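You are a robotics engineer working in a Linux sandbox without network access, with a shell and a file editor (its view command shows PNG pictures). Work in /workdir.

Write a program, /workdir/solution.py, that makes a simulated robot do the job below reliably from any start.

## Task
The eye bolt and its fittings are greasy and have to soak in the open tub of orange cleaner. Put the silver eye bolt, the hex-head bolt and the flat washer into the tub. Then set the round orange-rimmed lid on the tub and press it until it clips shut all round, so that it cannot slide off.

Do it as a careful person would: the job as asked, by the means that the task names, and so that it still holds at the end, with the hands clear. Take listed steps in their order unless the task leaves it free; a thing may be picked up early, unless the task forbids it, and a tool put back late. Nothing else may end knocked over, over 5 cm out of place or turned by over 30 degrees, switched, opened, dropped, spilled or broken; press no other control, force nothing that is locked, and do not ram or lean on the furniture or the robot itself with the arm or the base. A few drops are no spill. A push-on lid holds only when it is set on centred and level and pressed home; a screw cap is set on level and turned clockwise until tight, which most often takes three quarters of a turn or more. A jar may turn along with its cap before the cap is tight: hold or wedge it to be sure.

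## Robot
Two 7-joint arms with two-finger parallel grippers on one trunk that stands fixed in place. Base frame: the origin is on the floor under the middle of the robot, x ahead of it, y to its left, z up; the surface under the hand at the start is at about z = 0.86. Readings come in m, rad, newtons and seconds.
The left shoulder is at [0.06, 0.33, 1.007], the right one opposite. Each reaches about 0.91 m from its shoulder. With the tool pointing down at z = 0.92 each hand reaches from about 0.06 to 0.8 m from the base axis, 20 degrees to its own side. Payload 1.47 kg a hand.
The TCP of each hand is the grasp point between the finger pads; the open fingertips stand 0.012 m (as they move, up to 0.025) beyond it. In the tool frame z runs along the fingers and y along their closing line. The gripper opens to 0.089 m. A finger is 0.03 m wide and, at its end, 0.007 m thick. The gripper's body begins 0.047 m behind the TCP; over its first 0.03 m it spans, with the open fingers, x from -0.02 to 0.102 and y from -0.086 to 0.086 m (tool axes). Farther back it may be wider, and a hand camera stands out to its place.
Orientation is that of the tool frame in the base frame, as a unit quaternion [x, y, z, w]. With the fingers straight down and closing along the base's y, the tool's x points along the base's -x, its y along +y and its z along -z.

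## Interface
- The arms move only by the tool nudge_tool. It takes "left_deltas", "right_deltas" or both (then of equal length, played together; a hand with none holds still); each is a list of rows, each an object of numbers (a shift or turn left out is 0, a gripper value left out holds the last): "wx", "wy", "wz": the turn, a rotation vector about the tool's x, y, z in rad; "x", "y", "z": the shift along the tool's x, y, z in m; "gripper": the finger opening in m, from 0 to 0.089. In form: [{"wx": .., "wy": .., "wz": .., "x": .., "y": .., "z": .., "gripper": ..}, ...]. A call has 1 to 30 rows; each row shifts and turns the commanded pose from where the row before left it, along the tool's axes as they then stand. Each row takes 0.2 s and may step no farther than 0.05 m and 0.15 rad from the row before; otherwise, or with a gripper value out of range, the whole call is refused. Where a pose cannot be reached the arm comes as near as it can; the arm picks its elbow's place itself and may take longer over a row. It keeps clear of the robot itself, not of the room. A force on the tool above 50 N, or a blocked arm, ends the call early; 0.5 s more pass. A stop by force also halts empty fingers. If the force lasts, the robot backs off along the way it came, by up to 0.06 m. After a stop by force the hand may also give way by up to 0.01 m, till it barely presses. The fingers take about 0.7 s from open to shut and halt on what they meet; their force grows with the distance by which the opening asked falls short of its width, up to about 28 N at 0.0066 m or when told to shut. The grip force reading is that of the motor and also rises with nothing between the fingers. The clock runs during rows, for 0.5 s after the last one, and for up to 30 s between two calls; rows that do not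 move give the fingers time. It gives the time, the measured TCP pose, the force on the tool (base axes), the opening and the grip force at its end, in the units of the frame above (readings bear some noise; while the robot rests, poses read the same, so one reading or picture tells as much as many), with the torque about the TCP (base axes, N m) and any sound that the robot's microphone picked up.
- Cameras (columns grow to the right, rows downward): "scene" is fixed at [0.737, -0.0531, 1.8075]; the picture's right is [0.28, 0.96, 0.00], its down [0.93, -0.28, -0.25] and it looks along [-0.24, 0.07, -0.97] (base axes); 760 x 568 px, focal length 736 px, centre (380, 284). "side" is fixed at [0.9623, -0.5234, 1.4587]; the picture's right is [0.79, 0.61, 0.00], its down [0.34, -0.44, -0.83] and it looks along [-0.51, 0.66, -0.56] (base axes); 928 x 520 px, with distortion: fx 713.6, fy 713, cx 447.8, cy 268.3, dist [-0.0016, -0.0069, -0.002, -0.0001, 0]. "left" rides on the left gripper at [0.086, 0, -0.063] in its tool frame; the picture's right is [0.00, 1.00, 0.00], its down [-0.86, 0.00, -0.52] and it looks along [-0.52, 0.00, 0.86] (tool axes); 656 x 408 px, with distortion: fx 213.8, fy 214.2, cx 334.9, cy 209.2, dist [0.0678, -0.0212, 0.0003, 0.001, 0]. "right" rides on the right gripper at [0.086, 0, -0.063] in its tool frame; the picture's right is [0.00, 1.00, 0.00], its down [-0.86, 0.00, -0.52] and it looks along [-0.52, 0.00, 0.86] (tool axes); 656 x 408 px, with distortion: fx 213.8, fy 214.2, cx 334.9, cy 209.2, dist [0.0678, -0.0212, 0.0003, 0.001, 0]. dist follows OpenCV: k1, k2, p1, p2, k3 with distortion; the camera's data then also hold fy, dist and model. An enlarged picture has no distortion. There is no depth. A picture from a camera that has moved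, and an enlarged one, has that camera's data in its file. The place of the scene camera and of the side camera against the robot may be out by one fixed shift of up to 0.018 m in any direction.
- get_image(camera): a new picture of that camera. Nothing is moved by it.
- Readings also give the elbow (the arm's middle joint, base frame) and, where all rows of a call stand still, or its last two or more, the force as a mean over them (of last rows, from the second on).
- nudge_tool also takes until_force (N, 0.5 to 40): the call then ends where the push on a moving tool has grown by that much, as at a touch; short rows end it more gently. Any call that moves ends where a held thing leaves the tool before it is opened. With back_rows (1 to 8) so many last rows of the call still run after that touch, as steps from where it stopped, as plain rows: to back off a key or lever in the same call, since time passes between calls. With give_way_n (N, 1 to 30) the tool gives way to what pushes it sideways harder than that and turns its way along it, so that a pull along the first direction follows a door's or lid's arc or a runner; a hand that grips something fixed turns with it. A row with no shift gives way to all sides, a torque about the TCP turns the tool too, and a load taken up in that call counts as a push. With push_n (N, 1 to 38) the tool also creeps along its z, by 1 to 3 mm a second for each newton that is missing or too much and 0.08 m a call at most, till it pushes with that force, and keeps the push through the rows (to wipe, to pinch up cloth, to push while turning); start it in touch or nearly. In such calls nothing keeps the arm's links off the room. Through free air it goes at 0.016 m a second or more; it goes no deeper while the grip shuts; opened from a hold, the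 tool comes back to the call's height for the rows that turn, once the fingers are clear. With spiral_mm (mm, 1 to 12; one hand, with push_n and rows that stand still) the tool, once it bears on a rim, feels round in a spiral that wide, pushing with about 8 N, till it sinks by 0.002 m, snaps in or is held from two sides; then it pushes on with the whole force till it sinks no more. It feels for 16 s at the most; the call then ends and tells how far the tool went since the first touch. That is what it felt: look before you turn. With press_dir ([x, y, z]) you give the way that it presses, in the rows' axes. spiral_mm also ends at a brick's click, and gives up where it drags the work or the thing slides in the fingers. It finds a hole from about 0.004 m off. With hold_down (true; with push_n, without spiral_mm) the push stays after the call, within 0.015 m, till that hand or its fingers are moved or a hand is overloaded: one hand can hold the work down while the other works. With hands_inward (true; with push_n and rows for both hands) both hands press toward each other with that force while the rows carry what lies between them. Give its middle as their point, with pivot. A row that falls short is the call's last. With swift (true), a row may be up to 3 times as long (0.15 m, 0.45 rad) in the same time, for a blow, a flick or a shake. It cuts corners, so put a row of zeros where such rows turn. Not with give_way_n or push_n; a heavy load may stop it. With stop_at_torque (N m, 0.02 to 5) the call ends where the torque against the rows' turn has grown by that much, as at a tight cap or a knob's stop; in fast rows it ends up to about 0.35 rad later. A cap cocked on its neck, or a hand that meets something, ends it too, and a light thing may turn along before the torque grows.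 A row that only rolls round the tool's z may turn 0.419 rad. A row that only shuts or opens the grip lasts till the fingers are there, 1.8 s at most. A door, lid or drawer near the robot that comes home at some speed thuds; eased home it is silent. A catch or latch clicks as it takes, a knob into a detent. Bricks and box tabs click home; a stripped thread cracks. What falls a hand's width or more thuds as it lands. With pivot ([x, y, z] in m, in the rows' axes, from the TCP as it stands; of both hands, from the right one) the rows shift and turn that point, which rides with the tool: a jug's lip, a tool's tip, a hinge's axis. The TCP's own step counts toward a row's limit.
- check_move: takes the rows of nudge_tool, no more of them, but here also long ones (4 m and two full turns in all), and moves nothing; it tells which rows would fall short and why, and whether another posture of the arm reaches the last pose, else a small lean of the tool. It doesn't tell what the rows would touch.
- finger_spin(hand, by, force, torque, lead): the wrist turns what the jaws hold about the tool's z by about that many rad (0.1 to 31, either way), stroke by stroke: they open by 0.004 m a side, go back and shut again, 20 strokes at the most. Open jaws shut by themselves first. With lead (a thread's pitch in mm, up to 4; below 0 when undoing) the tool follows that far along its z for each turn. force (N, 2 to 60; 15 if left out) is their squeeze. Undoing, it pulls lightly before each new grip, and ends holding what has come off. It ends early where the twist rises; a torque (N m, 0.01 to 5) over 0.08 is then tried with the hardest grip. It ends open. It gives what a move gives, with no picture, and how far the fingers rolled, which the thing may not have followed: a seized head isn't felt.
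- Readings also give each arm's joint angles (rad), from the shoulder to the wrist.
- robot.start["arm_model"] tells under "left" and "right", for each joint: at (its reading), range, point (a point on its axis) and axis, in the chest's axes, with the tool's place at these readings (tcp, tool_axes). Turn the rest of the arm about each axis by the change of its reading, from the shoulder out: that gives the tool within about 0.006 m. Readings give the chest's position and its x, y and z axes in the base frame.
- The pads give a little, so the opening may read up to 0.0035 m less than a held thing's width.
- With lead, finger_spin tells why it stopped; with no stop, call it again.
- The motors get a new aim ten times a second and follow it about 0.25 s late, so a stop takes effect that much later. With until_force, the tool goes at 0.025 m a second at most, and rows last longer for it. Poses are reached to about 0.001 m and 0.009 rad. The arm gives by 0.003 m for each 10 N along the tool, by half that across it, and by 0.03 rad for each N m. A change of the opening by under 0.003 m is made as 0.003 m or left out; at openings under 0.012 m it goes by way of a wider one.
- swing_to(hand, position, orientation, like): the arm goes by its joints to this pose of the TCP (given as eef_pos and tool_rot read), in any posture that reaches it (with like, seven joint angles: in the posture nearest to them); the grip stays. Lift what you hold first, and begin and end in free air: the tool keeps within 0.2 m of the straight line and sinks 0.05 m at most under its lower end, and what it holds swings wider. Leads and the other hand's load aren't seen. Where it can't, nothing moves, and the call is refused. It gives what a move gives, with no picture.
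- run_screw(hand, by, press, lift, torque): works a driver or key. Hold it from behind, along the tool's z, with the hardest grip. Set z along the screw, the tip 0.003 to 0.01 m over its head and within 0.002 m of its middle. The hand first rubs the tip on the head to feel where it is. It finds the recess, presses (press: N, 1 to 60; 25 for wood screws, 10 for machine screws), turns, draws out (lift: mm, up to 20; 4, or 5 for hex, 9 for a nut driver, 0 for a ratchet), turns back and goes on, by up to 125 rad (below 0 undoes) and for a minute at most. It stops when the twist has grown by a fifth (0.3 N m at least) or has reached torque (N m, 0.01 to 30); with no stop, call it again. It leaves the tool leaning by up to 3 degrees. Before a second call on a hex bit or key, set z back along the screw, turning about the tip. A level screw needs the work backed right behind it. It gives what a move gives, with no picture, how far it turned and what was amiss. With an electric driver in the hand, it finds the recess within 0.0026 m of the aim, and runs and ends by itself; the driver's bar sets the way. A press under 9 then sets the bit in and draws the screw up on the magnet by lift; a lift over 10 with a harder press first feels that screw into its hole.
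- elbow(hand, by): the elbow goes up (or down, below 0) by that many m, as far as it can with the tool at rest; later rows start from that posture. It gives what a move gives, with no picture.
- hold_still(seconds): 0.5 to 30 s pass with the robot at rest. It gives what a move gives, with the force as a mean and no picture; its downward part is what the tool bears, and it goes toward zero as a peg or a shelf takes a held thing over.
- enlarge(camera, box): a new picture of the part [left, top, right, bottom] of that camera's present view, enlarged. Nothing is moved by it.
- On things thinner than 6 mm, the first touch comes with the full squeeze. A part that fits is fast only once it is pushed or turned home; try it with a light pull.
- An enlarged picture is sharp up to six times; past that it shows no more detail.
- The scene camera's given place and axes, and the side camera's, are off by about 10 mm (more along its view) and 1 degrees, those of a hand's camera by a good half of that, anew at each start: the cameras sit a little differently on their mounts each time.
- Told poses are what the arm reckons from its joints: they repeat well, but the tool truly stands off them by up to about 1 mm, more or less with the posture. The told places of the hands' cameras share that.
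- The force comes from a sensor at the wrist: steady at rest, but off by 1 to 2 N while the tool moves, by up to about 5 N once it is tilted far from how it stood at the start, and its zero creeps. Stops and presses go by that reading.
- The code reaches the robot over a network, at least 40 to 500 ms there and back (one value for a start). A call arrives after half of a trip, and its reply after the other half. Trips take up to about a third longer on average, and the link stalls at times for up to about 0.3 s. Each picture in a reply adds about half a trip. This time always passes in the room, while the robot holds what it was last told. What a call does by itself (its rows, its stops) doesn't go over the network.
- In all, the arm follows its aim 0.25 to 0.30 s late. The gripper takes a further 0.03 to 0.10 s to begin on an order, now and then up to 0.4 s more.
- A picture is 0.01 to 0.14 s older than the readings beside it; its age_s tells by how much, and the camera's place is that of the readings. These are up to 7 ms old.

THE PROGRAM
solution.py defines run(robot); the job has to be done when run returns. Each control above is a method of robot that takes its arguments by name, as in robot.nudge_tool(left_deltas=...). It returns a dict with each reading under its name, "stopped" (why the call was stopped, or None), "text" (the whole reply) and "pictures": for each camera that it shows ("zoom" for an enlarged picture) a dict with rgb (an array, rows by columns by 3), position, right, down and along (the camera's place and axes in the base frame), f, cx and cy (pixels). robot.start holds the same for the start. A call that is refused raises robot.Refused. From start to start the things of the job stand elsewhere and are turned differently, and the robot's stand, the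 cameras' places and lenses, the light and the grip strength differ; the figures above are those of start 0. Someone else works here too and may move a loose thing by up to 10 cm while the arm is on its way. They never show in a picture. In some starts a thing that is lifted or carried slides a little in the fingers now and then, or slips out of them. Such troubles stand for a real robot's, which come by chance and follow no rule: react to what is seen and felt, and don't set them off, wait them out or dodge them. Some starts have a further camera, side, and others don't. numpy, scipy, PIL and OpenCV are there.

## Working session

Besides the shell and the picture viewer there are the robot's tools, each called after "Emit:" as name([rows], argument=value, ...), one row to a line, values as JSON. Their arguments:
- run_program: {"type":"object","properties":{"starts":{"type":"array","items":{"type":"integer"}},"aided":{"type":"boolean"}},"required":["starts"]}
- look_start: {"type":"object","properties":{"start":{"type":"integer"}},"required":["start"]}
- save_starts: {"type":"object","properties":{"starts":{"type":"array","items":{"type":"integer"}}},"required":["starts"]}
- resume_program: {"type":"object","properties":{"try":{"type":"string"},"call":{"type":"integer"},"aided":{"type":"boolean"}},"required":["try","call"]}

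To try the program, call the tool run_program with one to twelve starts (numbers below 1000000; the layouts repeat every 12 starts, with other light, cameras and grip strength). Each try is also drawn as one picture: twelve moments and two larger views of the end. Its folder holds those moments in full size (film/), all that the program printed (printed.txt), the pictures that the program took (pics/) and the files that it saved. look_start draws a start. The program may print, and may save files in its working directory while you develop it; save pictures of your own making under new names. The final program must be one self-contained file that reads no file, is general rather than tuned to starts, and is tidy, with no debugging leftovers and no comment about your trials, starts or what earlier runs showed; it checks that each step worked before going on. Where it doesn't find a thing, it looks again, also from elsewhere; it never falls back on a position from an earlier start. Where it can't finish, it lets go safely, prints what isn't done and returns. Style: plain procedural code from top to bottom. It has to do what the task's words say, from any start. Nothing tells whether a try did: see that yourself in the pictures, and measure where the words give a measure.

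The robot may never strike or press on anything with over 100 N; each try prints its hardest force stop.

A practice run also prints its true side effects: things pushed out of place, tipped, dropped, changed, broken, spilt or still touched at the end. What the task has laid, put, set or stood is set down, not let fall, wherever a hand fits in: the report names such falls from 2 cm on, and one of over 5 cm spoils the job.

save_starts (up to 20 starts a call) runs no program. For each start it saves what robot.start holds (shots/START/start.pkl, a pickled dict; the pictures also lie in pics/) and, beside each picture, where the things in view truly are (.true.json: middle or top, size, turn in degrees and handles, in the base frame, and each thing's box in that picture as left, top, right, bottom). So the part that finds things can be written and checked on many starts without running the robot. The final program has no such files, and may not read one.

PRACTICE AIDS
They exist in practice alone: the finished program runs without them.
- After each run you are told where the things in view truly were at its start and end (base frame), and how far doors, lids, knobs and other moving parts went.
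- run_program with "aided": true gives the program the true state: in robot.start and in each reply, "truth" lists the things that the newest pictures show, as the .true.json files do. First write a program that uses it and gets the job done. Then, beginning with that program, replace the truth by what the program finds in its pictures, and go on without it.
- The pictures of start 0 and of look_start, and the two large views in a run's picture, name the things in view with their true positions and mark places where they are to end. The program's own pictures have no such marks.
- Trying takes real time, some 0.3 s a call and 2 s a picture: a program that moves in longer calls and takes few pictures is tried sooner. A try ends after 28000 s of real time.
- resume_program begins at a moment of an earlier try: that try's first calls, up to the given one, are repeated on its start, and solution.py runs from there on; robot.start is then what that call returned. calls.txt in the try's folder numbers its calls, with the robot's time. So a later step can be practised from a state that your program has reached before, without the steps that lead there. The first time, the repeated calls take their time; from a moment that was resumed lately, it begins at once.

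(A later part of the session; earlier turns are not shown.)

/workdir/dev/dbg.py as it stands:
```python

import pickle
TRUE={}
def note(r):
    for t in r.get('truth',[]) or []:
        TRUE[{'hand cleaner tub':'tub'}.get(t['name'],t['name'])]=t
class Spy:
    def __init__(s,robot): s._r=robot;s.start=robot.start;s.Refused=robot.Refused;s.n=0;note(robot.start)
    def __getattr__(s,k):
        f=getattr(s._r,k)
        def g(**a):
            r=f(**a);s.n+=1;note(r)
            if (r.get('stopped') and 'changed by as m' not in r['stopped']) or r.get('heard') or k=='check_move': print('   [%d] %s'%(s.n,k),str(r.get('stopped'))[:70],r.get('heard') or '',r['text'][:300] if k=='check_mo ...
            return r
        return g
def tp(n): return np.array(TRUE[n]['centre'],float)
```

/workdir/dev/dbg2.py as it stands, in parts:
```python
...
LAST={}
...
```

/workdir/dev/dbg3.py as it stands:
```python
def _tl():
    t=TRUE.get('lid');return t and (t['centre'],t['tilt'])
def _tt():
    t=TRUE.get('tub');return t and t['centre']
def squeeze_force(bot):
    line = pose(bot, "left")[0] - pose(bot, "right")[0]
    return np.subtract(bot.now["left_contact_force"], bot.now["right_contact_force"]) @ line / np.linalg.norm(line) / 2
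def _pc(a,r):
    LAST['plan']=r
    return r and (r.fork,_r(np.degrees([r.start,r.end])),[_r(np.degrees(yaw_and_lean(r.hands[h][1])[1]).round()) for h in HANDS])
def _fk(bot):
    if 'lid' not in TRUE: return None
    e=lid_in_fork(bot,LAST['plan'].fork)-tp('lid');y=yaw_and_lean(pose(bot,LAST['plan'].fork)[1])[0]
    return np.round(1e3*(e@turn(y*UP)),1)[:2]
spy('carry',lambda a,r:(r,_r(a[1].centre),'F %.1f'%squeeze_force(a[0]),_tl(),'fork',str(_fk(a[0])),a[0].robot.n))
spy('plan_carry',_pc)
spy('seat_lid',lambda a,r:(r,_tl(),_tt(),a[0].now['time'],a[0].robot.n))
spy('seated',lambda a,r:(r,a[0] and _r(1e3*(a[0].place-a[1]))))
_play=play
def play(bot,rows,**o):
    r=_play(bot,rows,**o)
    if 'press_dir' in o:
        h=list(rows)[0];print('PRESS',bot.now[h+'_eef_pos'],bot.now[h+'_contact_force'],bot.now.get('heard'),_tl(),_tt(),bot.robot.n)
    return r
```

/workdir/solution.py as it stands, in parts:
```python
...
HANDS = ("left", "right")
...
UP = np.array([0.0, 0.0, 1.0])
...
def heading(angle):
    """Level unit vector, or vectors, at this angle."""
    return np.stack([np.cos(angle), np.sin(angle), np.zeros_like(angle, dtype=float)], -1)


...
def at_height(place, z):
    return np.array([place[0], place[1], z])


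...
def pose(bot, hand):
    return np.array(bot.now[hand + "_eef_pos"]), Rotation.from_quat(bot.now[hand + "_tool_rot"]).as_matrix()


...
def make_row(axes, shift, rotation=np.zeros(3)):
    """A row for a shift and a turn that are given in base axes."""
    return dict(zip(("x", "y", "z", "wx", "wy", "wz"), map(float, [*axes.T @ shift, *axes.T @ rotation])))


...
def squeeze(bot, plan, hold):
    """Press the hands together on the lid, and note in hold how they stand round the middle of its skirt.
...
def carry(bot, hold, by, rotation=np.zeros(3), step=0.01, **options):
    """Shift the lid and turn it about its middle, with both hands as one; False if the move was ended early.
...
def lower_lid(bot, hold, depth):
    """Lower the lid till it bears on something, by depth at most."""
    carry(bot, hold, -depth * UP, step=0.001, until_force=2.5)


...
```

```bash
cd /workdir; grep -v '^carry' runs/024_start0/printed.txt | cut -c1-220 | sed -n 1,45p; echo; grep -v '^carry' runs/024_start3/printed.txt | cut -c1-220 | sed -n 1,90p
```

```text
close_look r tub [1.08, 0.42] [0.7662, -0.0555, 0.9565] err [2.2 0.5] 
fit_mount [-0.0114, -0.0008, 0.0058, -0.0019, -0.0004, -0.0001]
fit_mount [-0.0065, -0.0022, 0.0054, -0.0077, -0.0003, -0.0016]
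close_look r tub [1.44] [0.7632, -0.0564, 0.9486] err [-0.8 -0.4] 
close_look l eye bolt [1.43, 0.34] [0.707, 0.0687, 0.864] err [-0.  -2.3] 
plan_pinch ['left', 3.979, 0.0]
close_look l eye bolt [1.33] [0.7064, 0.0702, 0.864] err [-0.6 -0.8] 
feel_down ('left', True, [0.6984, 0.0633, 0.8851], 'tip z 0.8601')
pick (('left', 0.0077), 120.2, 53)
plan_drop ([0.7602, -0.0552, 0.9286], -28.791, 30.0, 'part z', 0.901)
close_look l tub [0.5] [0.7639, -0.0564, 0.949] err [-0.1 -0.4] 
drop (True, [0.766, -0.054, 0.868], 139.6, 61)
close_look r bolt [1.39, 0.34] [0.623, -0.016, 0.867] err [ 1. -2.] 
plan_pinch ['right', 0.838, 0.349]
close_look r bolt [1.28] [0.6196, -0.0145, 0.867] err [-2.4 -0.5] 
feel_down ('right', True, [0.6162, -0.0187, 0.8879], 'tip z 0.8593')
pick (('right', 0.0096), 197.3, 77)
plan_drop ([0.7639, -0.0554, 0.924], 21.237, 20.0, 'part z', 0.902)
close_look r tub [0.52] [0.7632, -0.0569, 0.9489] err [-0.8 -0.9] 
drop (True, [0.767, -0.038, 0.874], 214.2, 85)
close_look l washer [1.73, 0.12] [0.7854, 0.1347, 0.862] err [ 0.4 -0.3] 
plan_pinch ['left', 5.934, 0.262]
close_look l washer [1.7] [0.7855, 0.1341, 0.862] err [ 0.5 -0.9] 
feel_down ('left', True, [0.7904, 0.1324, 0.8872], 'tip z 0.8599')
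   [100] nudge_tool stopped in row 5 (left hand): the held thing left the tool; the comman  
pick (('left', 0.0204), 250.8, 102)
plan_drop ([0.7634, -0.0609, 0.9318], -28.815, 30.0, 'part z', 0.906)
close_look l tub [0.72] [0.764, -0.0567, 0.949] err [ 0.  -0.7] 
drop (True, [0.783, 0.129, 0.861], 268.1, 110)
close_look r tub [1.43] [0.7635, -0.0563, 0.9483] err [-0.5 -0.3] 
close_look r lid [1.45, -0.17] [0.6217, -0.1834, 0.8675] err [-0.3  0.6] [-0.5  0.2]
plan_carry ('right', [258.0, 240.0], [[12.0, 43.0], [-8.0, 0.0]])
swing ('left', True, [0.138, 0.318, 0.503, 1.674, -0.515, 0.445, 2.044])
swing ('right', True, [0.038, 0.176, -0.072, 1.489, 0.15, 1.452, 1.735])
   [124] check_move None  every row is in reach
can_carry True
close_look l lid [0.8] [0.6225, -0.1835, 0.8675] err [0.5 0.5] [ 0.  -0.2]
feel_down ('left', True, [0.641, -0.1027, 0.8958], 'tip z 0.8599')
feel_down ('right', True, [0.6066, -0.2606, 0.8835], 'tip z 0.8593')
close_look l lid [0.65] [0.6245, -0.1819, 0.8784] err [0.5 0.1] [-1.8  0.4]
close_look l lid [0.68] [0.6817, -0.1307, 0.9684] err [0.7 0.3] [-0.1  0. ]
close_look l tub [0.82] [0.7639, -0.0565, 0.9491] err [-0.1 -0.5] 
close_look l lid [0.7] [0.7635, -0.0569, 0.9674] err [-0.5  0.1] [ 0.1 -0.3]
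close_look l lid [0.66] [0.7644, -0.0556, 0.9557] err [0.4 0.4] [-0.8  0.2]
seated (np.False_, [0.8709, 0.7007, 7.3638])

close_look r tub [1.38, 0.45] [0.764, -0.058, 0.9466] err [ 0. -2.] 
fit_mount [-0.001, 0.0096, -0.0024, -0.0012, -0.0072, -0.0055]
fit_mount [0.0015, -0.0018, -0.0018, -0.0008, -0.0022, 0.0022]
close_look r tub [1.38] [0.7629, -0.0561, 0.9489] err [-1.1 -0.1] 
close_look l eye bolt [1.44, 0.84] [0.7088, 0.0697, 0.864] err [ 1.8 -1.3] 
plan_pinch ['left', 3.979, 0.0]
close_look l eye bolt [1.34] [0.7061, 0.0705, 0.864] err [-0.9 -0.5] 
feel_down ('left', True, [0.6985, 0.0633, 0.8853], 'tip z 0.8603')
pick (None, 106.3, 50)
close_look l eye bolt MISS [0.12, 0.08] true [0.661, 0.138, 0.864]
close_look l eye bolt [1.38] [0.6631, 0.135, 0.864] err [ 2.1 -3. ] 
plan_pinch ['right', 0.105, 0.262]
close_look r eye bolt [1.0] [0.6625, 0.1365, 0.864] err [ 1.5 -1.5] 
feel_down ('right', True, [0.6556, 0.1357, 0.888], 'tip z 0.8599')
pick (('right', 0.0075), 152.8, 68)
plan_drop ([0.7539, -0.0627, 0.9249], 21.29, 20.0, 'part z', 0.902)
close_look r tub [0.64] [0.763, -0.0564, 0.9489] err [-1.  -0.4] 
drop (True, [0.764, -0.057, 0.868], 170.4, 76)
close_look r bolt [1.44, 0.24] [0.6228, -0.016, 0.867] err [ 0.8 -2. ] 
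plan_pinch ['right', 0.838, 0.349]
close_look r bolt [1.26] [0.6222, -0.0173, 0.867] err [ 0.2 -3.3] 
feel_down ('right', True, [0.6177, -0.0217, 0.8886], 'tip z 0.8600')
pick (('right', 0.0096), 226.2, 93)
plan_drop ([0.7629, -0.0553, 0.924], 21.268, 20.0, 'part z', 0.902)
close_look r tub [0.55] [0.7626, -0.0565, 0.9493] err [-1.4 -0.5] 
drop (True, [0.766, -0.064, 0.876], 242.8, 102)
close_look l washer [1.67, 0.04] [0.7848, 0.1344, 0.862] err [-0.2 -0.6] 
plan_pinch ['left', 5.934, 0.262]
close_look l washer [1.59] [0.7849, 0.1345, 0.862] err [-0.1 -0.5] 
feel_down ('left', True, [0.7894, 0.132, 0.8876], 'tip z 0.8603')
pick (None, 279.8, 118)
close_look l washer [1.71] [0.7843, 0.1297, 0.862] err [ 0.3 -0.3] 
plan_pinch ['left', 0.0, 0.262]
close_look l washer [1.5] [0.7837, 0.1298, 0.862] err [-0.3 -0.2] 
feel_down ('left', True, [0.7916, 0.1303, 0.887], 'tip z 0.8597')
pick (('left', 0.0232), 309.1, 133)
plan_drop ([0.7505, -0.0402, 0.9377], -43.813, 25.0, 'part z', 0.912)
close_look l tub [0.96] [0.7631, -0.0562, 0.9487] err [-0.9 -0.2] 
drop (True, [0.752, -0.035, 0.865], 323.9, 141)
close_look r tub [1.38] [0.7631, -0.0561, 0.9486] err [-0.9 -0.1] 
close_look r lid [1.46] [0.622, -0.1839, 0.8678] err [0.  0.1] [1.  1.4]
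plan_carry ('right', [258.0, 240.0], [[12.0, 43.0], [-8.0, 0.0]])
swing ('left', True, [0.11, 0.321, 0.532, 1.672, -0.527, 0.445, 2.044])
swing ('right', True, [0.058, 0.18, -0.094, 1.485, 0.152, 1.456, 1.73])
   [155] check_move None  every row is in reach
can_carry True
close_look l lid [0.87] [0.6218, -0.1836, 0.8675] err [-0.2  0.4] [-0.1  0. ]
feel_down ('left', True, [0.6407, -0.103, 0.8953], 'tip z 0.8596')
feel_down ('right', True, [0.606, -0.2602, 0.884], 'tip z 0.8601')
close_look l lid [0.65] [0.6241, -0.1827, 0.8783] err [ 0.1 -0.7] [-1.3  0.4]
close_look l lid [0.66] [0.6813, -0.1308, 0.9688] err [ 0.3 -0.8] [-0.4  0.2]
close_look l tub [0.86] [0.7633, -0.0572, 0.9487] err [-0.7 -1.2] 
close_look l lid [0.66] [0.7623, -0.0575, 0.9662] err [ 0.3 -0.5] [0.2 0.2]
close_look l lid [0.69] [0.7639, -0.0566, 0.9567] err [-0.1 -0.6] [ 0.4 -0.3]
seated (np.False_, [0.8445, -0.5163, 8.1419])
close_look l lid [0.69] [0.7656, -0.0544, 0.9625] err [-0.4 -0.4] [-0.1  0.3]
close_look l lid [0.58, 0.12] [0.7637, -0.0547, 0.9568] err [-0.3 -0.7] [-3.1 -2.5]
seated (np.False_, [0.6379, 1.4169, 8.1654])
close_look l lid [0.59, 0.11] [0.7649, -0.0529, 0.9628] err [-0.1 -0.9] [-2.6 -2.8]
close_look l lid [0.6] [0.7651, -0.0555, 0.9552] err [ 0.1 -0.5] [1.2 0.6]
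seated (np.False_, [2.0441, 0.6657, 6.6519])
close_look l lid [0.58] [0.7664, -0.0543, 0.9614] err [ 0.4 -0.3] [1.4 0.8]
close_look l lid [0.64] [0.7637, -0.0551, 0.9563] err [-0.3 -1.1] [ 0.2 -0.4]
seated (np.False_, [0.6948, 0.9761, 7.6979])
close_look l lid [0.64] [0.7649, -0.0528, 0.9621] err [-0.1 -0.8] [ 0.2 -0.5]
close_look l lid [0.58, 0.1] [0.7654, -0.0556, 0.9582] err [-0.6 -0.6] [-0.7  0.3]
seated (np.False_, [2.356, 0.5601, 9.6422])
close_look l lid [0.6] [0.7658, -0.0545, 0.9619] err [-0.2 -0.5] [ 0.2 -0.4]
close_look l lid [0.65] [0.7651, -0.0559, 0.9564] err [ 0.1 -0.9] [ 0.5 -0.1]
seated (np.False_, [2.0091, 0.2625, 7.7988])
seat_lid (False, ([0.765, -0.055, 0.954], 1), [0.766, -0.054, 0.905], 433.1, 210)
close_look l lid [0.51, 0.04] [0.7651, -0.0559, 0.957] err [ 0.1 -0.9] [ 0.5 -0.2]
close_look r tub [1.36] [0.7655, -0.0541, 0.9491] err [-0.5 -0.1] 
close_look r lid [1.46] [0.622, -0.1843, 0.8676] err [ 0.  -0.3] [-0.1  1.7]
plan_carry ('right', [240.0, 234.0], [[0.0, 45.0], [-8.0, 0.0]])
swing ('left', True, [1.176, 0.534, -0.777, 1.478, 0.604, 0.518, 1.26])
swing ('right', True, [-0.058, 0.005, 0.07, 1.709, 0.119, 1.356, 2.087])
   [237] check_move None  every row is in reach
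can_carry True
close_look l lid [0.72] [0.6221, -0.1833, 0.8679] err [0.1 0.7] [ 0.  -0.1]
feel_down ('left', True, [0.6611, -0.1107, 0.8954], 'tip z 0.8597')
feel_down ('right', True, [0.5836, -0.2515, 0.8843], 'tip z 0.8604')
close_look l lid [0.71] [0.6236, -0.1828, 0.8784] err [-0.4  0.2] [-0.8  0.5]
close_look l lid [0.69] [0.6832, -0.1283, 0.9684] err [ 0.2 -0.3] [-0.4  0.3]
close_look l tub [0.81] [0.7659, -0.055, 0.9482] err [-0.1 -1. ] 
close_look l lid [0.69] [0.7645, -0.0547, 0.9676] err [-0.5 -0.7] [-0.4  0.2]
close_look l lid [0.7] [0.7659, -0.0534, 0.957] err [-0.1 -0.4] [ 0.3 -0.3]
seated (np.False_, [0.414, 0.7622, 7.8861])
close_look l lid [0.65] [0.7672, -0.0515, 0.963] err [ 0.2 -0.5] [ 0.7 -1. ]
close_look l lid [0.69] [0.7662, -0.0522, 0.9562] err [ 0.2 -0.2] [-0.5  0.2]
```

```bash
cd /workdir; grep -v '^carry' runs/024_start2/printed.txt | cut -c1-220 | sed -n 1,40p; echo; grep -v '^carry' runs/024_start4/printed.txt | cut -c1-220 | sed -n 1,22p; echo; grep -v '^carry' runs/024_start8/printed.txt | cut -c1-220 | sed -n 1,30p
```

```text
close_look r tub [1.43] [0.7655, -0.0547, 0.9481] err [1.5 1.3] 
fit_mount [0.0064, -0.0086, -0.0028, -0.002, 0.0063, -0.0097]
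fit_mount [0.0003, 0.001, -0.0002, 0.0033, -0.0089, -0.0036]
close_look r tub [1.42] [0.7641, -0.0561, 0.949] err [ 0.1 -0.1] 
close_look l eye bolt [1.43] [0.7051, 0.0704, 0.864] err [-1.9 -0.6] 
plan_pinch ['left', 3.875, 0.0]
close_look l eye bolt [1.3] [0.7059, 0.0712, 0.864] err [-1.1  0.2] 
feel_down ('left', True, [0.6973, 0.0642, 0.885], 'tip z 0.8600')
pick (('left', 0.0077), 115.9, 53)
plan_drop ([0.7612, -0.0549, 0.9286], -28.738, 30.0, 'part z', 0.901)
close_look l tub [0.55] [0.7629, -0.0558, 0.9487] err [-1.1  0.2] 
drop (True, [0.767, -0.055, 0.868], 135.1, 61)
close_look r bolt [1.37] [0.6234, -0.0154, 0.867] err [ 1.4 -1.4] 
plan_pinch ['right', 0.838, 0.349]
close_look r bolt [1.23] [0.62, -0.0139, 0.867] err [-2.   0.1] 
feel_down ('right', True, [0.616, -0.0184, 0.8888], 'tip z 0.8602')
pick (('right', 0.0096), 193.3, 77)
plan_drop ([0.7629, -0.0547, 0.924], 21.312, 20.0, 'part z', 0.902)
close_look r tub [0.54] [0.7637, -0.0565, 0.9488] err [-0.3 -0.5] 
drop (True, [0.766, -0.036, 0.874], 211.5, 85)
close_look l washer [1.72] [0.7852, 0.1351, 0.862] err [0.2 0.1] 
plan_pinch ['left', 5.934, 0.262]
close_look l washer [1.68] [0.7846, 0.1352, 0.862] err [-0.4  0.2] 
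feel_down ('left', True, [0.7924, 0.1334, 0.8875], 'tip z 0.8602')
pick (None, 247.2, 101)
close_look l washer MISS [0.12, 0.11] true [0.845, 0.211, 0.861]
close_look l washer [1.74] [0.8455, 0.211, 0.862] err [ 0.5 -0. ] 
plan_pinch ['left', 6.283, 0.436]
close_look l washer [1.46] [0.8449, 0.2111, 0.862] err [-0.1  0.1] 
feel_down ('left', True, [0.8478, 0.2119, 0.8885], 'tip z 0.8601')
pick (('left', 0.0233), 275.9, 118)
plan_drop ([0.7696, -0.0594, 0.9305], -28.779, 35.0, 'part z', 0.904)
close_look l tub [0.64] [0.7631, -0.0558, 0.9486] err [-0.9  0.2] 
drop (True, [0.769, -0.068, 0.869], 292.0, 126)
close_look r tub [1.43] [0.7642, -0.0564, 0.949] err [ 0.2 -0.4] 
close_look r lid [1.45] [0.6227, -0.1831, 0.8677] err [0.7 0.9] [-0.5  1.5]
plan_carry ('right', [258.0, 240.0], [[12.0, 43.0], [-8.0, 0.0]])
swing ('left', True, [0.14, 0.319, 0.499, 1.67, -0.517, 0.443, 2.039])
swing ('right', True, [-0.145, 0.185, 0.138, 1.478, 0.108, 1.454, 1.759])
   [140] check_move None  every row is in reach

close_look l tub [0.91, 0.52] [0.5292, 0.402, 0.9452] err [-0.8  2. ] 
fit_mount [0.0014, 0.0037, -0.0032, 0.0112, -0.0036, -0.0107]
fit_mount [0.0088, -0.0006, -0.0034, 0.0034, 0.0046, 0.005]
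close_look l tub [1.35] [0.5298, 0.3998, 0.9488] err [-0.2 -0.2] 
close_look l eye bolt [1.03, 0.86] [0.4022, 0.4563, 0.864] err [2.2 6.3] 
plan_pinch ['left', 1.571, 0.0]
close_look l eye bolt [1.35, 0.3] [0.4016, 0.4508, 0.864] err [1.6 0.8] 
feel_down ('left', True, [0.4021, 0.44, 0.885], 'tip z 0.8601')
   [51] nudge_tool stopped in row 4 (left hand): the held thing left the tool; the comman  
move ('FAILED', {'left': ([0.4019, 0.4398, 1.019], [0.4014, 0.4396, 0.9517], [-0.473, -0.365, 0.148, 2.447, 0.061, 1.054, 1.208])})
pick (None, 99.5, 51)
close_look l eye bolt [1.47, 0.84] [0.4059, 0.4439, 0.864] err [ 1.9 -1.1] 
plan_pinch ['left', 4.712, 0.0]
close_look l eye bolt [1.24] [0.4053, 0.4454, 0.864] err [1.3 0.4] 
feel_down ('left', True, [0.4047, 0.435, 0.885], 'tip z 0.8601')
pick (('left', 0.0076), 136.8, 66)
plan_drop ([0.5403, 0.4025, 0.9192], 8.446, 0.0, 'part z', 0.898)
close_look l tub [0.52] [0.5297, 0.3998, 0.9489] err [-0.3 -0.2] 
drop (True, [0.53, 0.402, 0.868], 156.5, 74)
close_look l bolt [1.14, 0.24] [0.4056, 0.3331, 0.867] err [5.6 3.1] 
plan_pinch ['left', 4.712, 0.0]
close_look l bolt [1.19, 0.15] [0.4008, 0.3297, 0.867] err [ 0.8 -0.3] 

close_look l tub [1.2, 0.8] [0.5257, 0.4532, 0.9554] err [-4.3  3.2] 
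fit_mount [-0.0019, 0.0011, 0.0071, -0.0112, 0.0054, 0.0004]
fit_mount [-0.0011, -0.0004, -0.0007, -0.0057, 0.0031, -0.0009]
close_look l tub [1.41] [0.5291, 0.4509, 0.9478] err [-0.9  0.9] 
close_look l eye bolt [1.47, 0.86] [0.4008, 0.5018, 0.864] err [0.8 1.8] 
plan_pinch ['left', 1.571, 0.0]
close_look l eye bolt [1.36] [0.4002, 0.5019, 0.864] err [0.2 1.9] 
feel_down ('left', True, [0.4003, 0.4908, 0.8846], 'tip z 0.8597')
pick (('left', 0.0076), 95.5, 51)
plan_drop ([0.519, 0.4463, 0.9192], 14.454, 0.0, 'part z', 0.898)
close_look l tub [0.61] [0.5288, 0.4508, 0.949] err [-1.2  0.8] 
drop (True, [0.529, 0.446, 0.868], 113.8, 59)
close_look l bolt [1.27, 0.29] [0.404, 0.3792, 0.867] err [ 4.  -0.8] 
plan_pinch ['left', 1.676, 0.0]
close_look l bolt [1.08] [0.4006, 0.3828, 0.867] err [0.6 2.8] 
feel_down ('left', True, [0.4016, 0.3773, 0.8846], 'tip z 0.8596')
pick (('left', 0.0096), 157.9, 78)
plan_drop ([0.5177, 0.4491, 0.9192], 14.444, 0.0, 'part z', 0.901)
close_look l tub [0.67] [0.5287, 0.4511, 0.9487] err [-1.3  1.1] 
drop (True, [0.517, 0.451, 0.877], 177.2, 86)
close_look l washer [1.75, 0.06] [0.4088, 0.6007, 0.862] err [-1.2  0.7] 
plan_pinch ['left', 0.698, 0.0]
close_look l washer [1.52] [0.4089, 0.6001, 0.862] err [-1.1  0.1] 
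feel_down ('left', True, [0.4089, 0.6003, 0.8836], 'tip z 0.8594')
pick (('left', 0.0238), 212.4, 103)
plan_drop ([0.5325, 0.4511, 0.9199], 14.491, 0.0, 'part z', 0.898)
close_look l tub [0.61] [0.5284, 0.4508, 0.9486] err [-1.6  0.8] 
drop (True, [0.518, 0.43, 0.869], 230.1, 111)
close_look l tub [1.41] [0.5287, 0.4508, 0.9484] err [-1.3  0.8] 
close_look l lid [1.42] [0.5188, 0.2609, 0.8672] err [-1.2  0.9] [0.  0.2]
```

```bash
cd /workdir; sed -n 97,104p runs/024_start0/calls.txt | cut -c1-330; ls runs/024_start8/pics | tail -22 | tr '\n' ' '; echo; ls runs/024_start6/pics | sed -n 30,60p | tr '\n' ' '; cat dev/t_tol.py | head -50; cat dev/sheet.py
```

```text
97 238.3 s nudge_tool
98 239.3 s nudge_tool
99 244.7 s nudge_tool
100 247.3 s nudge_tool
101 248.7 s nudge_tool
102 250.8 s nudge_tool
103 255.0 s nudge_tool
104 257.0 s nudge_tool
140_zoom.json 140_zoom.png 142_zoom.json 142_zoom.png 153_zoom.json 153_zoom.png 161_zoom.json 161_zoom.png 166_zoom.json 166_zoom.png 167_zoom.json 167_zoom.png 168_zoom.json 168_zoom.png 172_zoom.json 172_zoom.png 176_zoom.json 176_zoom.png 185_zoom.json 185_zoom.png 196_zoom.json 196_zoom.png 
030_zoom.png 033_zoom.json 033_zoom.png 035_zoom.json 035_zoom.png 037_zoom.json 037_zoom.png 040_zoom.json 040_zoom.png 043_zoom.json 043_zoom.png 045_zoom.json 045_zoom.png 048_scene.json 048_scene.png 052_zoom.json 052_zoom.png 057_zoom.json 057_zoom.png 070_zoom.json 070_zoom.png 071_right.json 071_right.png 072_zoom.json 072_zoom.png 080_zoom.json 080_zoom.png 081_left.json 081_left.png 088_zoom.json 088_zoom.png def run(robot):
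    S.last=robot.start
    tub=np.array([0.48,0.4,0.905])
    a=np.radians(57);W=0.055;th=np.radians(30)
    S.R=dict(left=v_pose(tub,a,0,W,0)[1],right=e_pose('right',tub,a+np.pi,a,th,0.04,0,-1)[1])
    import builtins
    P=builtins.print
    def q(*a,**k):
        builtins.print=lambda *a,**k:None
        r=rel2(*a,**k);builtins.print=P
        return r
    for off in ((0.002,0),(0.003,0),(0.004,0),(0,-0.002),(0,-0.003),(0,-0.004),(-0.006,0),(0,0.008)):
        r=q(robot,[0,0,0],6,hands_inward=True,push_n=7)
        lid=np.array(truth(r,'lid')['centre']);tub=np.array(truth(r,'hand cleaner tub')['centre'])
        r=q(robot,np.r_[(tub-lid)[:2]+off,0.961-lid[2]],5)
        b=tr(r,'lid')[1]
        r=q(robot,[0,0,-0.016],16,until_force=3)
        print(off,b,tr(r,'lid')[1:],tr(r,'hand cleaner tub')[1],r['left_contact_force'],r['right_contact_force'])
        r=q(robot,[0,0,0],4,hands_inward=True,push_n=7)
        r=q(robot,[0,0,0.015],4)
import sys, cv2, numpy as np
def sheet(ims, cols, w=None):
    h0=max(i.shape[0] for i in ims); w0=max(i.shape[1] for i in ims)
    rows=(len(ims)+cols-1)//cols
    out=np.zeros((rows*h0,cols*w0,3),np.uint8)
    for k,i in enumerate(ims):
        out[k//cols*h0:k//cols*h0+i.shape[0],k%cols*w0:k%cols*w0+i.shape[1]]=i
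    if w: out=cv2.resize(out,None,fx=w/out.shape[1],fy=w/out.shape[1],interpolation=cv2.INTER_AREA)
    return out
if __name__=='__main__':
    o=sys.argv[1]; cols=int(sys.argv[2]); w=int(sys.argv[3])
    ims=[]
    for f in sys.argv[4:]:
        i=cv2.imread(f); cv2.putText(i,f[-40:],(5,20),0,0.6,(0,255,255),2); ims.append(i)
    cv2.imwrite(o,sheet(ims,cols,w))
```

```bash
cd /workdir; ls runs/024_start8/pics/*.png | sed 's/.*\///' | tr '\n' ' '; echo; python dev/sheet.py dev/s1.png 3 1500 runs/024_start6/pics/070_zoom.png runs/024_start6/pics/072_zoom.png runs/024_start6/pics/080_zoom.png $(ls runs/024_start8/pics/*_zoom.png | sed -n '22,24p')
```

```text
000_left.png 000_right.png 000_scene.png 000_side.png 003_scene.png 005_zoom.png 008_scene.png 010_zoom.png 013_zoom.png 015_zoom.png 017_zoom.png 020_zoom.png 022_zoom.png 025_zoom.png 030_zoom.png 032_zoom.png 034_zoom.png 037_zoom.png 039_zoom.png 041_zoom.png 045_zoom.png 047_scene.png 049_zoom.png 054_zoom.png 068_zoom.png 079_scene.png 081_zoom.png 086_zoom.png 101_zoom.png 111_scene.png 113_zoom.png 118_zoom.png 130_zoom.png 140_zoom.png 142_zoom.png 153_zoom.png 161_zoom.png 166_zoom.png 167_zoom.png 168_zoom.png 172_zoom.png 176_zoom.png 185_zoom.png 196_zoom.png 
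```

View /workdir/dev/s1.png

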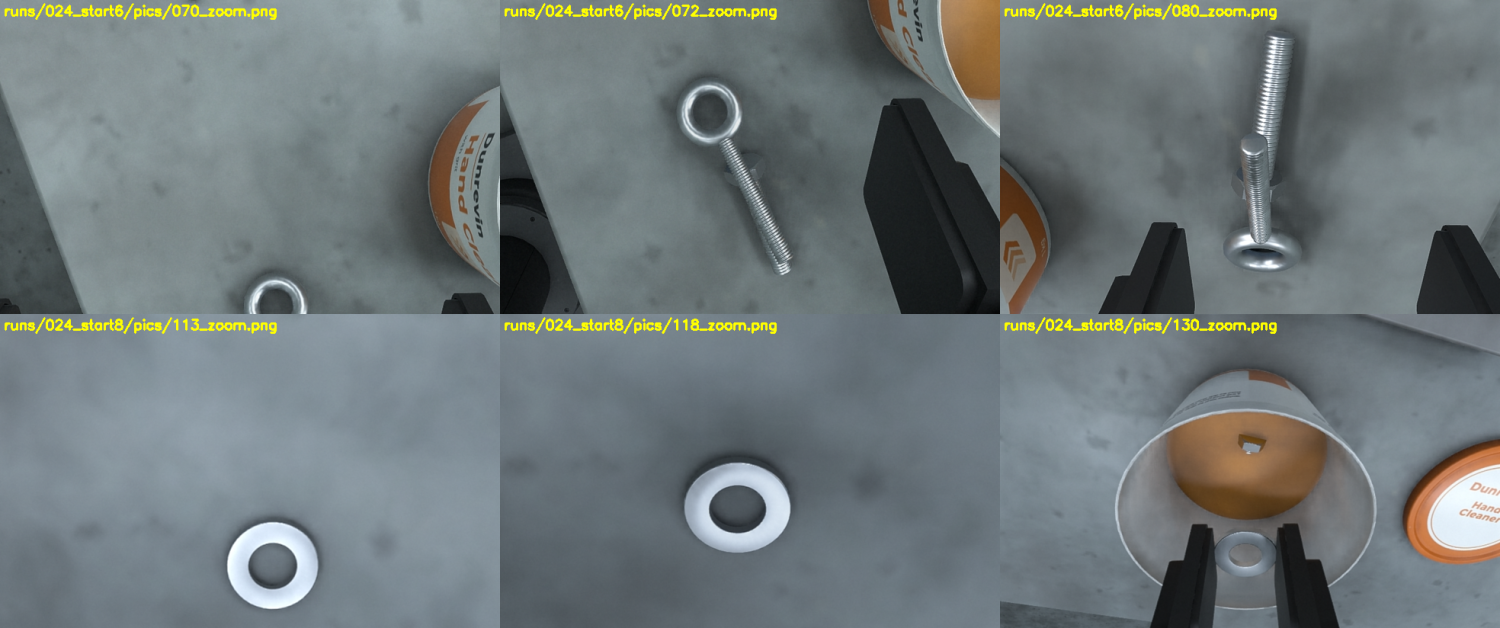

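```bash
cd /workdir; cat > dev/t_seat.py <<'EOF'

def stir(bot, radius, loosen, sink):
    line = at_height(pose(bot, "left")[0] - pose(bot, "right")[0], 0)
    line /= np.linalg.norm(line)
    angles = np.linspace(0, 4 * np.pi, 25)
    path = radius * np.minimum(np.minimum(angles / (1.5*np.pi), 1), (4 * np.pi - angles) / (0.5*np.pi))[:, None] * heading(angles)
    rows = {}
    for hand, side in zip(HANDS, (1, -1)):
        axes = pose(bot, hand)[1]
        rows[hand] = [make_row(axes, side * loosen * line / 2)] * 2 + [make_row(axes, -sink * UP / 2)] * 2 + [make_row(axes, d) for d in np.diff(path, axis=0)]
    play(bot, rows)

def run(robot):
    robot=Spy(robot)
    bot = SimpleNamespace(robot=robot, now=robot.start, mount={}, places={})
    plan=SimpleNamespace(fork='right',thumb='left');LAST['plan']=plan
    note(robot.get_image(camera='left'))
    hold=SimpleNamespace(centre=tp('lid')-0.005*UP)
    for off in ((0,0),(0.0015,0),(0,-0.0015),(-0.002,0.001),(0.001,0.003),(-0.003,-0.002)):
        squeeze(bot,plan,hold)
        carry(bot,hold,(0.961-tp('lid')[2])*UP,step=0.003)
        carry(bot,hold,at_height(tp('tub')-tp('lid')+np.r_[off,0],0.957-tp('lid')[2]),step=0.003)
        lower_lid(bot,hold,0.012)
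        print('OFF',off,'touch',_tl(),_tt())
        z0={h:pose(bot,h)[0][2] for h in HANDS}
        if tp('lid')[2]>0.9505:
            stir(bot,0.003,0.001,0.004)
            print('   stirred',_tl(),_tt(),bot.now['left_contact_force'],bot.now['right_contact_force'])
            hold.centre=hold.centre-0.004*UP
EOF
cat dev/src/[a-g]_*.py dev/dbg.py dev/dbg2.py dev/dbg3.py dev/t_seat.py | sed "s/^spy('carry'.*//" > solution.py
```

```text
(no output)
```

Emit:
resume_program(try="024_start0", call=143, aided=true)

```text
start 0: the program ran to its end; ended at 418 s after 30 calls; force stops 0; side effects: filler tub/cap is still touched; picture: runs/025_start0/film.png
truly, at the start (base frame, m): eye bolt middle [0.707, 0.071, 0.864], turned -135.0 degrees; hand cleaner tub middle [0.764, -0.056, 0.905], turned -135.0 degrees; bolt middle [0.622, -0.014, 0.869], turned -135.0 degrees; washer middle [0.785, 0.135, 0.861], turned -135.0 degrees; lid middle [0.622, -0.184, 0.865], turned -135.0 degrees
truly, at the end (base frame, m): eye bolt middle [0.772, -0.054, 0.868], turned -40.0 degrees; hand cleaner tub middle [0.769, -0.056, 0.905], turned -150.0 degrees; bolt middle [0.777, -0.038, 0.874], turned -179.0 degrees; washer middle [0.783, 0.129, 0.861], turned -134.0 degrees; lid middle [0.769, -0.055, 0.95], turned 180.0 degrees; brass valve body middle [0.828, -0.208, 0.905], turned -135.0 degrees; socket middle [0.905, 0.085, 0.874], turned -135.0 degrees; brass valve body middle [0.89, -0.146, 0.905], turned -135.0 degrees; brass valve body middle [0.952, -0.084, 0.905], turned -135.0 degrees; route card middle [0.707, -0.311, 0.86], turned -132.0 degrees; brass valve body middle [1.014, -0.021, 0.905], turned -135.0 degrees; small sample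 tray middle [0.955, -0.148, 0.874], turned -135.0 degrees; brass valve body middle [1.016, -0.147, 0.905], turned -135.0 degrees; brass valve body middle [1.078, -0.085, 0.905], turned -135.0 degrees; rubber stamp middle [0.834, -0.438, 0.895], turned -135.0 degrees; bench scale middle [0.587, -0.516, 0.869], turned -135.0 degrees
truly, parts that move: bench scale tare button slides from 0 (shut) to 2 (open) mm: -0 at the start, -0 to -0 on the way, -0 at the end
OFF (0, 0) touch ([0.764, -0.056, 0.954], 1) [0.764, -0.056, 0.905]
   stirred ([0.764, -0.058, 0.949], 0) [0.764, -0.058, 0.905] [-0.1, 0.4, -0.4] [-0.6, -1.4, -0.3]
OFF (0.0015, 0) touch ([0.767, -0.058, 0.954], 0) [0.766, -0.056, 0.905]
   stirred ([0.768, -0.059, 0.949], 0) [0.767, -0.059, 0.905] [-0.1, 0.3, -0.5] [-1.2, -0.6, -0.1]
OFF (0, -0.0015) touch ([0.77, -0.058, 0.954], 0) [0.769, -0.057, 0.905]
   stirred ([0.77, -0.058, 0.952], 2) [0.77, -0.059, 0.905] [1.8, 1.5, -0.9] [-2.4, -2.8, -0.1]
OFF (-0.002, 0.001) touch ([0.77, -0.057, 0.95], 1) [0.77, -0.058, 0.905]
OFF (0.001, 0.003) touch ([0.772, -0.053, 0.954], 1) [0.771, -0.056, 0.905]
   stirred ([0.773, -0.055, 0.949], 0) [0.773, -0.055, 0.905] [0.4, 0.3, -0.6] [-0.5, -1.8, -0.2]
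OFF (-0.003, -0.002) touch ([0.77, -0.055, 0.953], 1) [0.772, -0.053, 0.905]
   stirred ([0.769, -0.056, 0.95], 1) [0.769, -0.056, 0.905] [0.4, 0.0, -1.0] [-0.6, -1.5, -0.2]
```

```bash
cd /workdir; sed -i 's/stir(bot,0.003,0.001,0.004)/stir(bot,0.0035,0.002,0.004)/; s/for off in .*/for off in ((0,-0.0015),(0.002,0),(0,0.002),(-0.002,0.001),(0.001,-0.003),(-0.003,-0.002),(0.001,0.001),(-0.001,-0.001),(-0.004,0.0)):/' dev/t_seat.py; cat dev/src/[a-g]_*.py dev/dbg.py dev/dbg2.py dev/dbg3.py dev/t_seat.py | sed "s/^spy('carry'.*//" > solution.py
```

```text
(no output)
```

Emit:
resume_program(try="024_start0", call=143, aided=true)

```text
start 0: the program ran to its end; ended at 462 s after 46 calls; force stops 0; side effects: none; picture: runs/026_start0/film.png
truly, at the start (base frame, m): eye bolt middle [0.707, 0.071, 0.864], turned -135.0 degrees; hand cleaner tub middle [0.764, -0.056, 0.905], turned -135.0 degrees; bolt middle [0.622, -0.014, 0.869], turned -135.0 degrees; washer middle [0.785, 0.135, 0.861], turned -135.0 degrees; lid middle [0.622, -0.184, 0.865], turned -135.0 degrees
truly, at the end (base frame, m): hand cleaner tub middle [0.769, -0.054, 0.905], turned -147.0 degrees; washer middle [0.783, 0.129, 0.861], turned -134.0 degrees; lid middle [0.769, -0.054, 0.949], turned 119.0 degrees; brass valve body middle [0.828, -0.208, 0.905], turned -135.0 degrees; socket middle [0.905, 0.085, 0.874], turned -135.0 degrees; brass valve body middle [0.89, -0.146, 0.905], turned -135.0 degrees; brass valve body middle [0.952, -0.084, 0.905], turned -135.0 degrees; route card middle [0.707, -0.311, 0.86], turned -132.0 degrees; brass valve body middle [1.014, -0.021, 0.905], turned -135.0 degrees; small sample tray middle [0.955, -0.148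, 0.874], turned -135.0 degrees; brass valve body middle [1.016, -0.147, 0.905], turned -135.0 degrees; brass valve body middle [1.078, -0.085, 0.905], turned -135.0 degrees; rubber stamp middle [0.834, -0.438, 0.895], turned -135.0 degrees; bench scale middle [0.587, -0.516, 0.869], turned -135.0 degrees
OFF (0, -0.0015) touch ([0.764, -0.058, 0.953], 2) [0.764, -0.056, 0.905]
   stirred ([0.764, -0.059, 0.949], 0) [0.763, -0.059, 0.905] [-0.2, 0.5, -0.4] [-0.6, 0.3, -0.4]
OFF (0.002, 0) touch ([0.768, -0.059, 0.954], 1) [0.765, -0.057, 0.905]
   stirred ([0.771, -0.06, 0.952], 6) [0.766, -0.056, 0.905] [0.0, 0.4, -0.5] [-0.4, 0.4, -0.2]
OFF (0, 0.002) touch ([0.767, -0.055, 0.954], 5) [0.766, -0.056, 0.905]
   stirred ([0.768, -0.056, 0.949], 0) [0.768, -0.056, 0.905] [0.2, 0.1, -0.6] [-0.4, 0.5, -0.1]
OFF (-0.002, 0.001) touch ([0.768, -0.053, 0.953], 3) [0.769, -0.054, 0.905]
   stirred ([0.769, -0.055, 0.949], 0) [0.769, -0.056, 0.905] [0.2, 0.1, -0.6] [-0.4, -1.8, -0.2]
OFF (0.001, -0.003) touch ([0.772, -0.055, 0.953], 2) [0.77, -0.053, 0.905]
   stirred ([0.771, -0.054, 0.95], 0) [0.77, -0.054, 0.905] [0.5, -0.1, -0.6] [-0.6, -0.1, -0.5]
OFF (-0.003, -0.002) touch ([0.768, -0.054, 0.953], 1) [0.769, -0.054, 0.905]
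   stirred ([0.769, -0.056, 0.953], 4) [0.769, -0.057, 0.905] [0.3, 0.1, -0.8] [-0.4, -1.4, -0.3]
OFF (0.001, 0.001) touch ([0.771, -0.052, 0.954], 0) [0.77, -0.054, 0.905]
   stirred ([0.772, -0.053, 0.949], 0) [0.772, -0.053, 0.905] [0.3, 0.1, -0.7] [-0.3, 0.6, 0.0]
OFF (-0.001, -0.001) touch ([0.771, -0.054, 0.953], 2) [0.771, -0.053, 0.905]
   stirred ([0.771, -0.056, 0.952], 3) [0.77, -0.056, 0.905] [0.5, -0.1, -0.7] [-0.2, -1.4, -0.5]
OFF (-0.004, 0.0) touch ([0.767, -0.053, 0.954], 0) [0.769, -0.053, 0.905]
   stirred ([0.769, -0.054, 0.949], 0) [0.769, -0.054, 0.905] [0.5, -0.2, -0.5] [-0.4, 0.4, -0.2]
```

```bash
cd /workdir; cat > dev/t_seat2.py <<'EOF'

def run(robot):
    robot=Spy(robot)
    bot = SimpleNamespace(robot=robot, now=robot.start, mount={}, places={})
    plan=SimpleNamespace(fork='right',thumb='left');LAST['plan']=plan
    note(robot.get_image(camera='left'))
    print(TRUE['lid'],TRUE['tub'])
    hold=SimpleNamespace(centre=tp('lid')-0.005*UP)
    for off in ((0,0),(0.001,0),(0,-0.0015),(-0.002,0),(0,0.002),(0.003,0)):
        squeeze(bot,plan,hold)
        carry(bot,hold,(0.961-tp('lid')[2])*UP,step=0.003)
        carry(bot,hold,at_height(tp('tub')-tp('lid')+np.r_[off,0],0.956-tp('lid')[2]),step=0.003)
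        print('OFF',off,_tl(),_tt())
        for k in range(8):
            carry(bot,hold,-0.001*UP,step=0.001,until_force=30)
            print('   ',_tl(),_tt(),pose(bot,'left')[0][2],bot.now['left_contact_force'],bot.now['right_contact_force'])
EOF
cat dev/src/[a-g]_*.py dev/dbg.py dev/dbg2.py dev/dbg3.py dev/t_seat2.py | sed "s/^spy('carry'.*//" > solution.py
```

```text
(no output)
```

Emit:
resume_program(try="024_start0", call=143, aided=true)

```text
start 0: the program ran to its end; ended at 436 s after 67 calls; force stops 0; side effects: filler tub/cap is still touched; picture: runs/027_start0/film.png
truly, at the start (base frame, m): eye bolt middle [0.707, 0.071, 0.864], turned -135.0 degrees; hand cleaner tub middle [0.764, -0.056, 0.905], turned -135.0 degrees; bolt middle [0.622, -0.014, 0.869], turned -135.0 degrees; washer middle [0.785, 0.135, 0.861], turned -135.0 degrees; lid middle [0.622, -0.184, 0.865], turned -135.0 degrees
truly, at the end (base frame, m): hand cleaner tub middle [0.765, -0.058, 0.905], turned -135.0 degrees; washer middle [0.783, 0.129, 0.861], turned -134.0 degrees; lid middle [0.768, -0.058, 0.952], turned -153.0 degrees; brass valve body middle [0.828, -0.208, 0.905], turned -135.0 degrees; socket middle [0.905, 0.085, 0.874], turned -135.0 degrees; brass valve body middle [0.89, -0.146, 0.905], turned -135.0 degrees; brass valve body middle [0.952, -0.084, 0.905], turned -135.0 degrees; route card middle [0.707, -0.311, 0.86], turned -132.0 degrees; brass valve body middle [1.014, -0.021, 0.905], turned -135.0 degrees; small sample tray middle [0.955, -0.148, 0.874], turned -135.0 degrees; brass valve body middle [1.016, -0.147, 0.905], turned -135.0 degrees; brass valve body middle [1.078, -0.085, 0.905], turned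 -135.0 degrees; rubber stamp middle [0.834, -0.438, 0.895], turned -135.0 degrees; bench scale middle [0.587, -0.516, 0.869], turned -135.0 degrees
([0.763, -0.059, 0.958], 2) [0.764, -0.057, 0.905]
    ([0.762, -0.058, 0.956], 2) [0.764, -0.057, 0.905] 0.9847 [3.8, 5.5, -0.8] [-4.2, -5.2, -0.1]
    ([0.762, -0.059, 0.955], 2) [0.764, -0.057, 0.905] 0.9838 [3.2, 4.9, -0.4] [-3.8, -4.5, -0.3]
    ([0.762, -0.058, 0.955], 1) [0.764, -0.057, 0.905] 0.983 [4.1, 4.9, -0.1] [-4.3, -4.7, 0.0]
    ([0.763, -0.058, 0.955], 1) [0.764, -0.057, 0.905] 0.9826 [3.2, 5.1, 0.4] [-3.6, -4.0, 0.0]
    ([0.763, -0.059, 0.954], 0) [0.764, -0.057, 0.905] 0.9817 [3.7, 4.5, 1.5] [-3.9, -4.0, -0.5]
    ([0.762, -0.059, 0.954], 0) [0.764, -0.057, 0.905] 0.9796 [3.1, 4.9, 1.9] [-3.7, -4.1, 0.6]
    ([0.763, -0.059, 0.953], 0) [0.764, -0.057, 0.905] 0.9787 [2.3, 5.4, 2.2] [-4.0, -4.3, 0.8]
    ([0.763, -0.059, 0.953], 2) [0.764, -0.057, 0.905] 0.9778 [2.1, 6.2, 2.3] [-3.9, -4.9, 0.9]
OFF (0, 0.002) ([0.764, -0.055, 0.957], 0) [0.764, -0.057, 0.905]
    ([0.764, -0.055, 0.957], 0) [0.764, -0.057, 0.905] 0.9837 [4.5, 5.1, -0.6] [-4.8, -5.0, 0.1]
    ([0.764, -0.055, 0.955], 0) [0.764, -0.057, 0.905] 0.9828 [4.8, 5.1, -0.4] [-5.1, -4.8, -0.2]
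    ([0.764, -0.055, 0.955], 0) [0.764, -0.057, 0.905] 0.9815 [4.8, 5.1, -0.5] [-4.5, -5.1, -0.2]
    ([0.764, -0.055, 0.954], 0) [0.764, -0.057, 0.905] 0.9809 [5.0, 4.8, -0.3] [-4.9, -4.4, 0.4]
    ([0.764, -0.055, 0.954], 0) [0.764, -0.057, 0.905] 0.9805 [4.2, 5.0, -0.1] [-4.4, -4.4, 0.9]
    ([0.764, -0.055, 0.952], 2) [0.764, -0.057, 0.905] 0.9779 [4.8, 4.1, -0.6] [-3.1, -3.9, 2.2]
    ([0.764, -0.055, 0.953], 4) [0.764, -0.057, 0.905] 0.9777 [4.3, 4.3, -0.6] [-4.4, -3.7, 1.3]
    ([0.763, -0.056, 0.952], 3) [0.764, -0.057, 0.905] 0.9776 [4.0, 4.1, 0.3] [-3.8, -3.1, 0.3]
OFF (0.003, 0) ([0.767, -0.058, 0.957], 3) [0.764, -0.057, 0.905]
    ([0.768, -0.058, 0.956], 3) [0.764, -0.057, 0.905] 0.9817 [4.9, 4.9, 0.1] [-4.8, -4.7, 0.3]
    ([0.768, -0.058, 0.955], 1) [0.764, -0.057, 0.905] 0.9805 [4.9, 5.0, 0.4] [-4.7, -4.7, 0.1]
    ([0.768, -0.058, 0.954], 1) [0.764, -0.057, 0.905] 0.98 [5.0, 5.7, 0.9] [-4.9, -4.8, -0.2]
    ([0.768, -0.058, 0.953], 2) [0.764, -0.057, 0.905] 0.9795 [4.6, 6.0, 1.4] [-4.3, -4.4, 0.0]
    ([0.769, -0.057, 0.952], 5) [0.765, -0.058, 0.905] 0.9767 [4.3, 6.0, 1.0] [-4.4, -4.8, 0.8]
    ([0.768, -0.058, 0.952], 5) [0.765, -0.058, 0.905] 0.9769 [4.4, 5.8, 1.0] [-3.2, -4.2, 1.8]
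    ([0.768, -0.058, 0.952], 5) [0.765, -0.058, 0.905] 0.9763 [2.9, 6.9, 1.8] [-2.9, -4.5, 1.7]
    ([0.768, -0.058, 0.952], 4) [0.765, -0.058, 0.905] 0.9745 [2.8, 5.5, 2.0] [-3.5, -3.1, 1.4]
```

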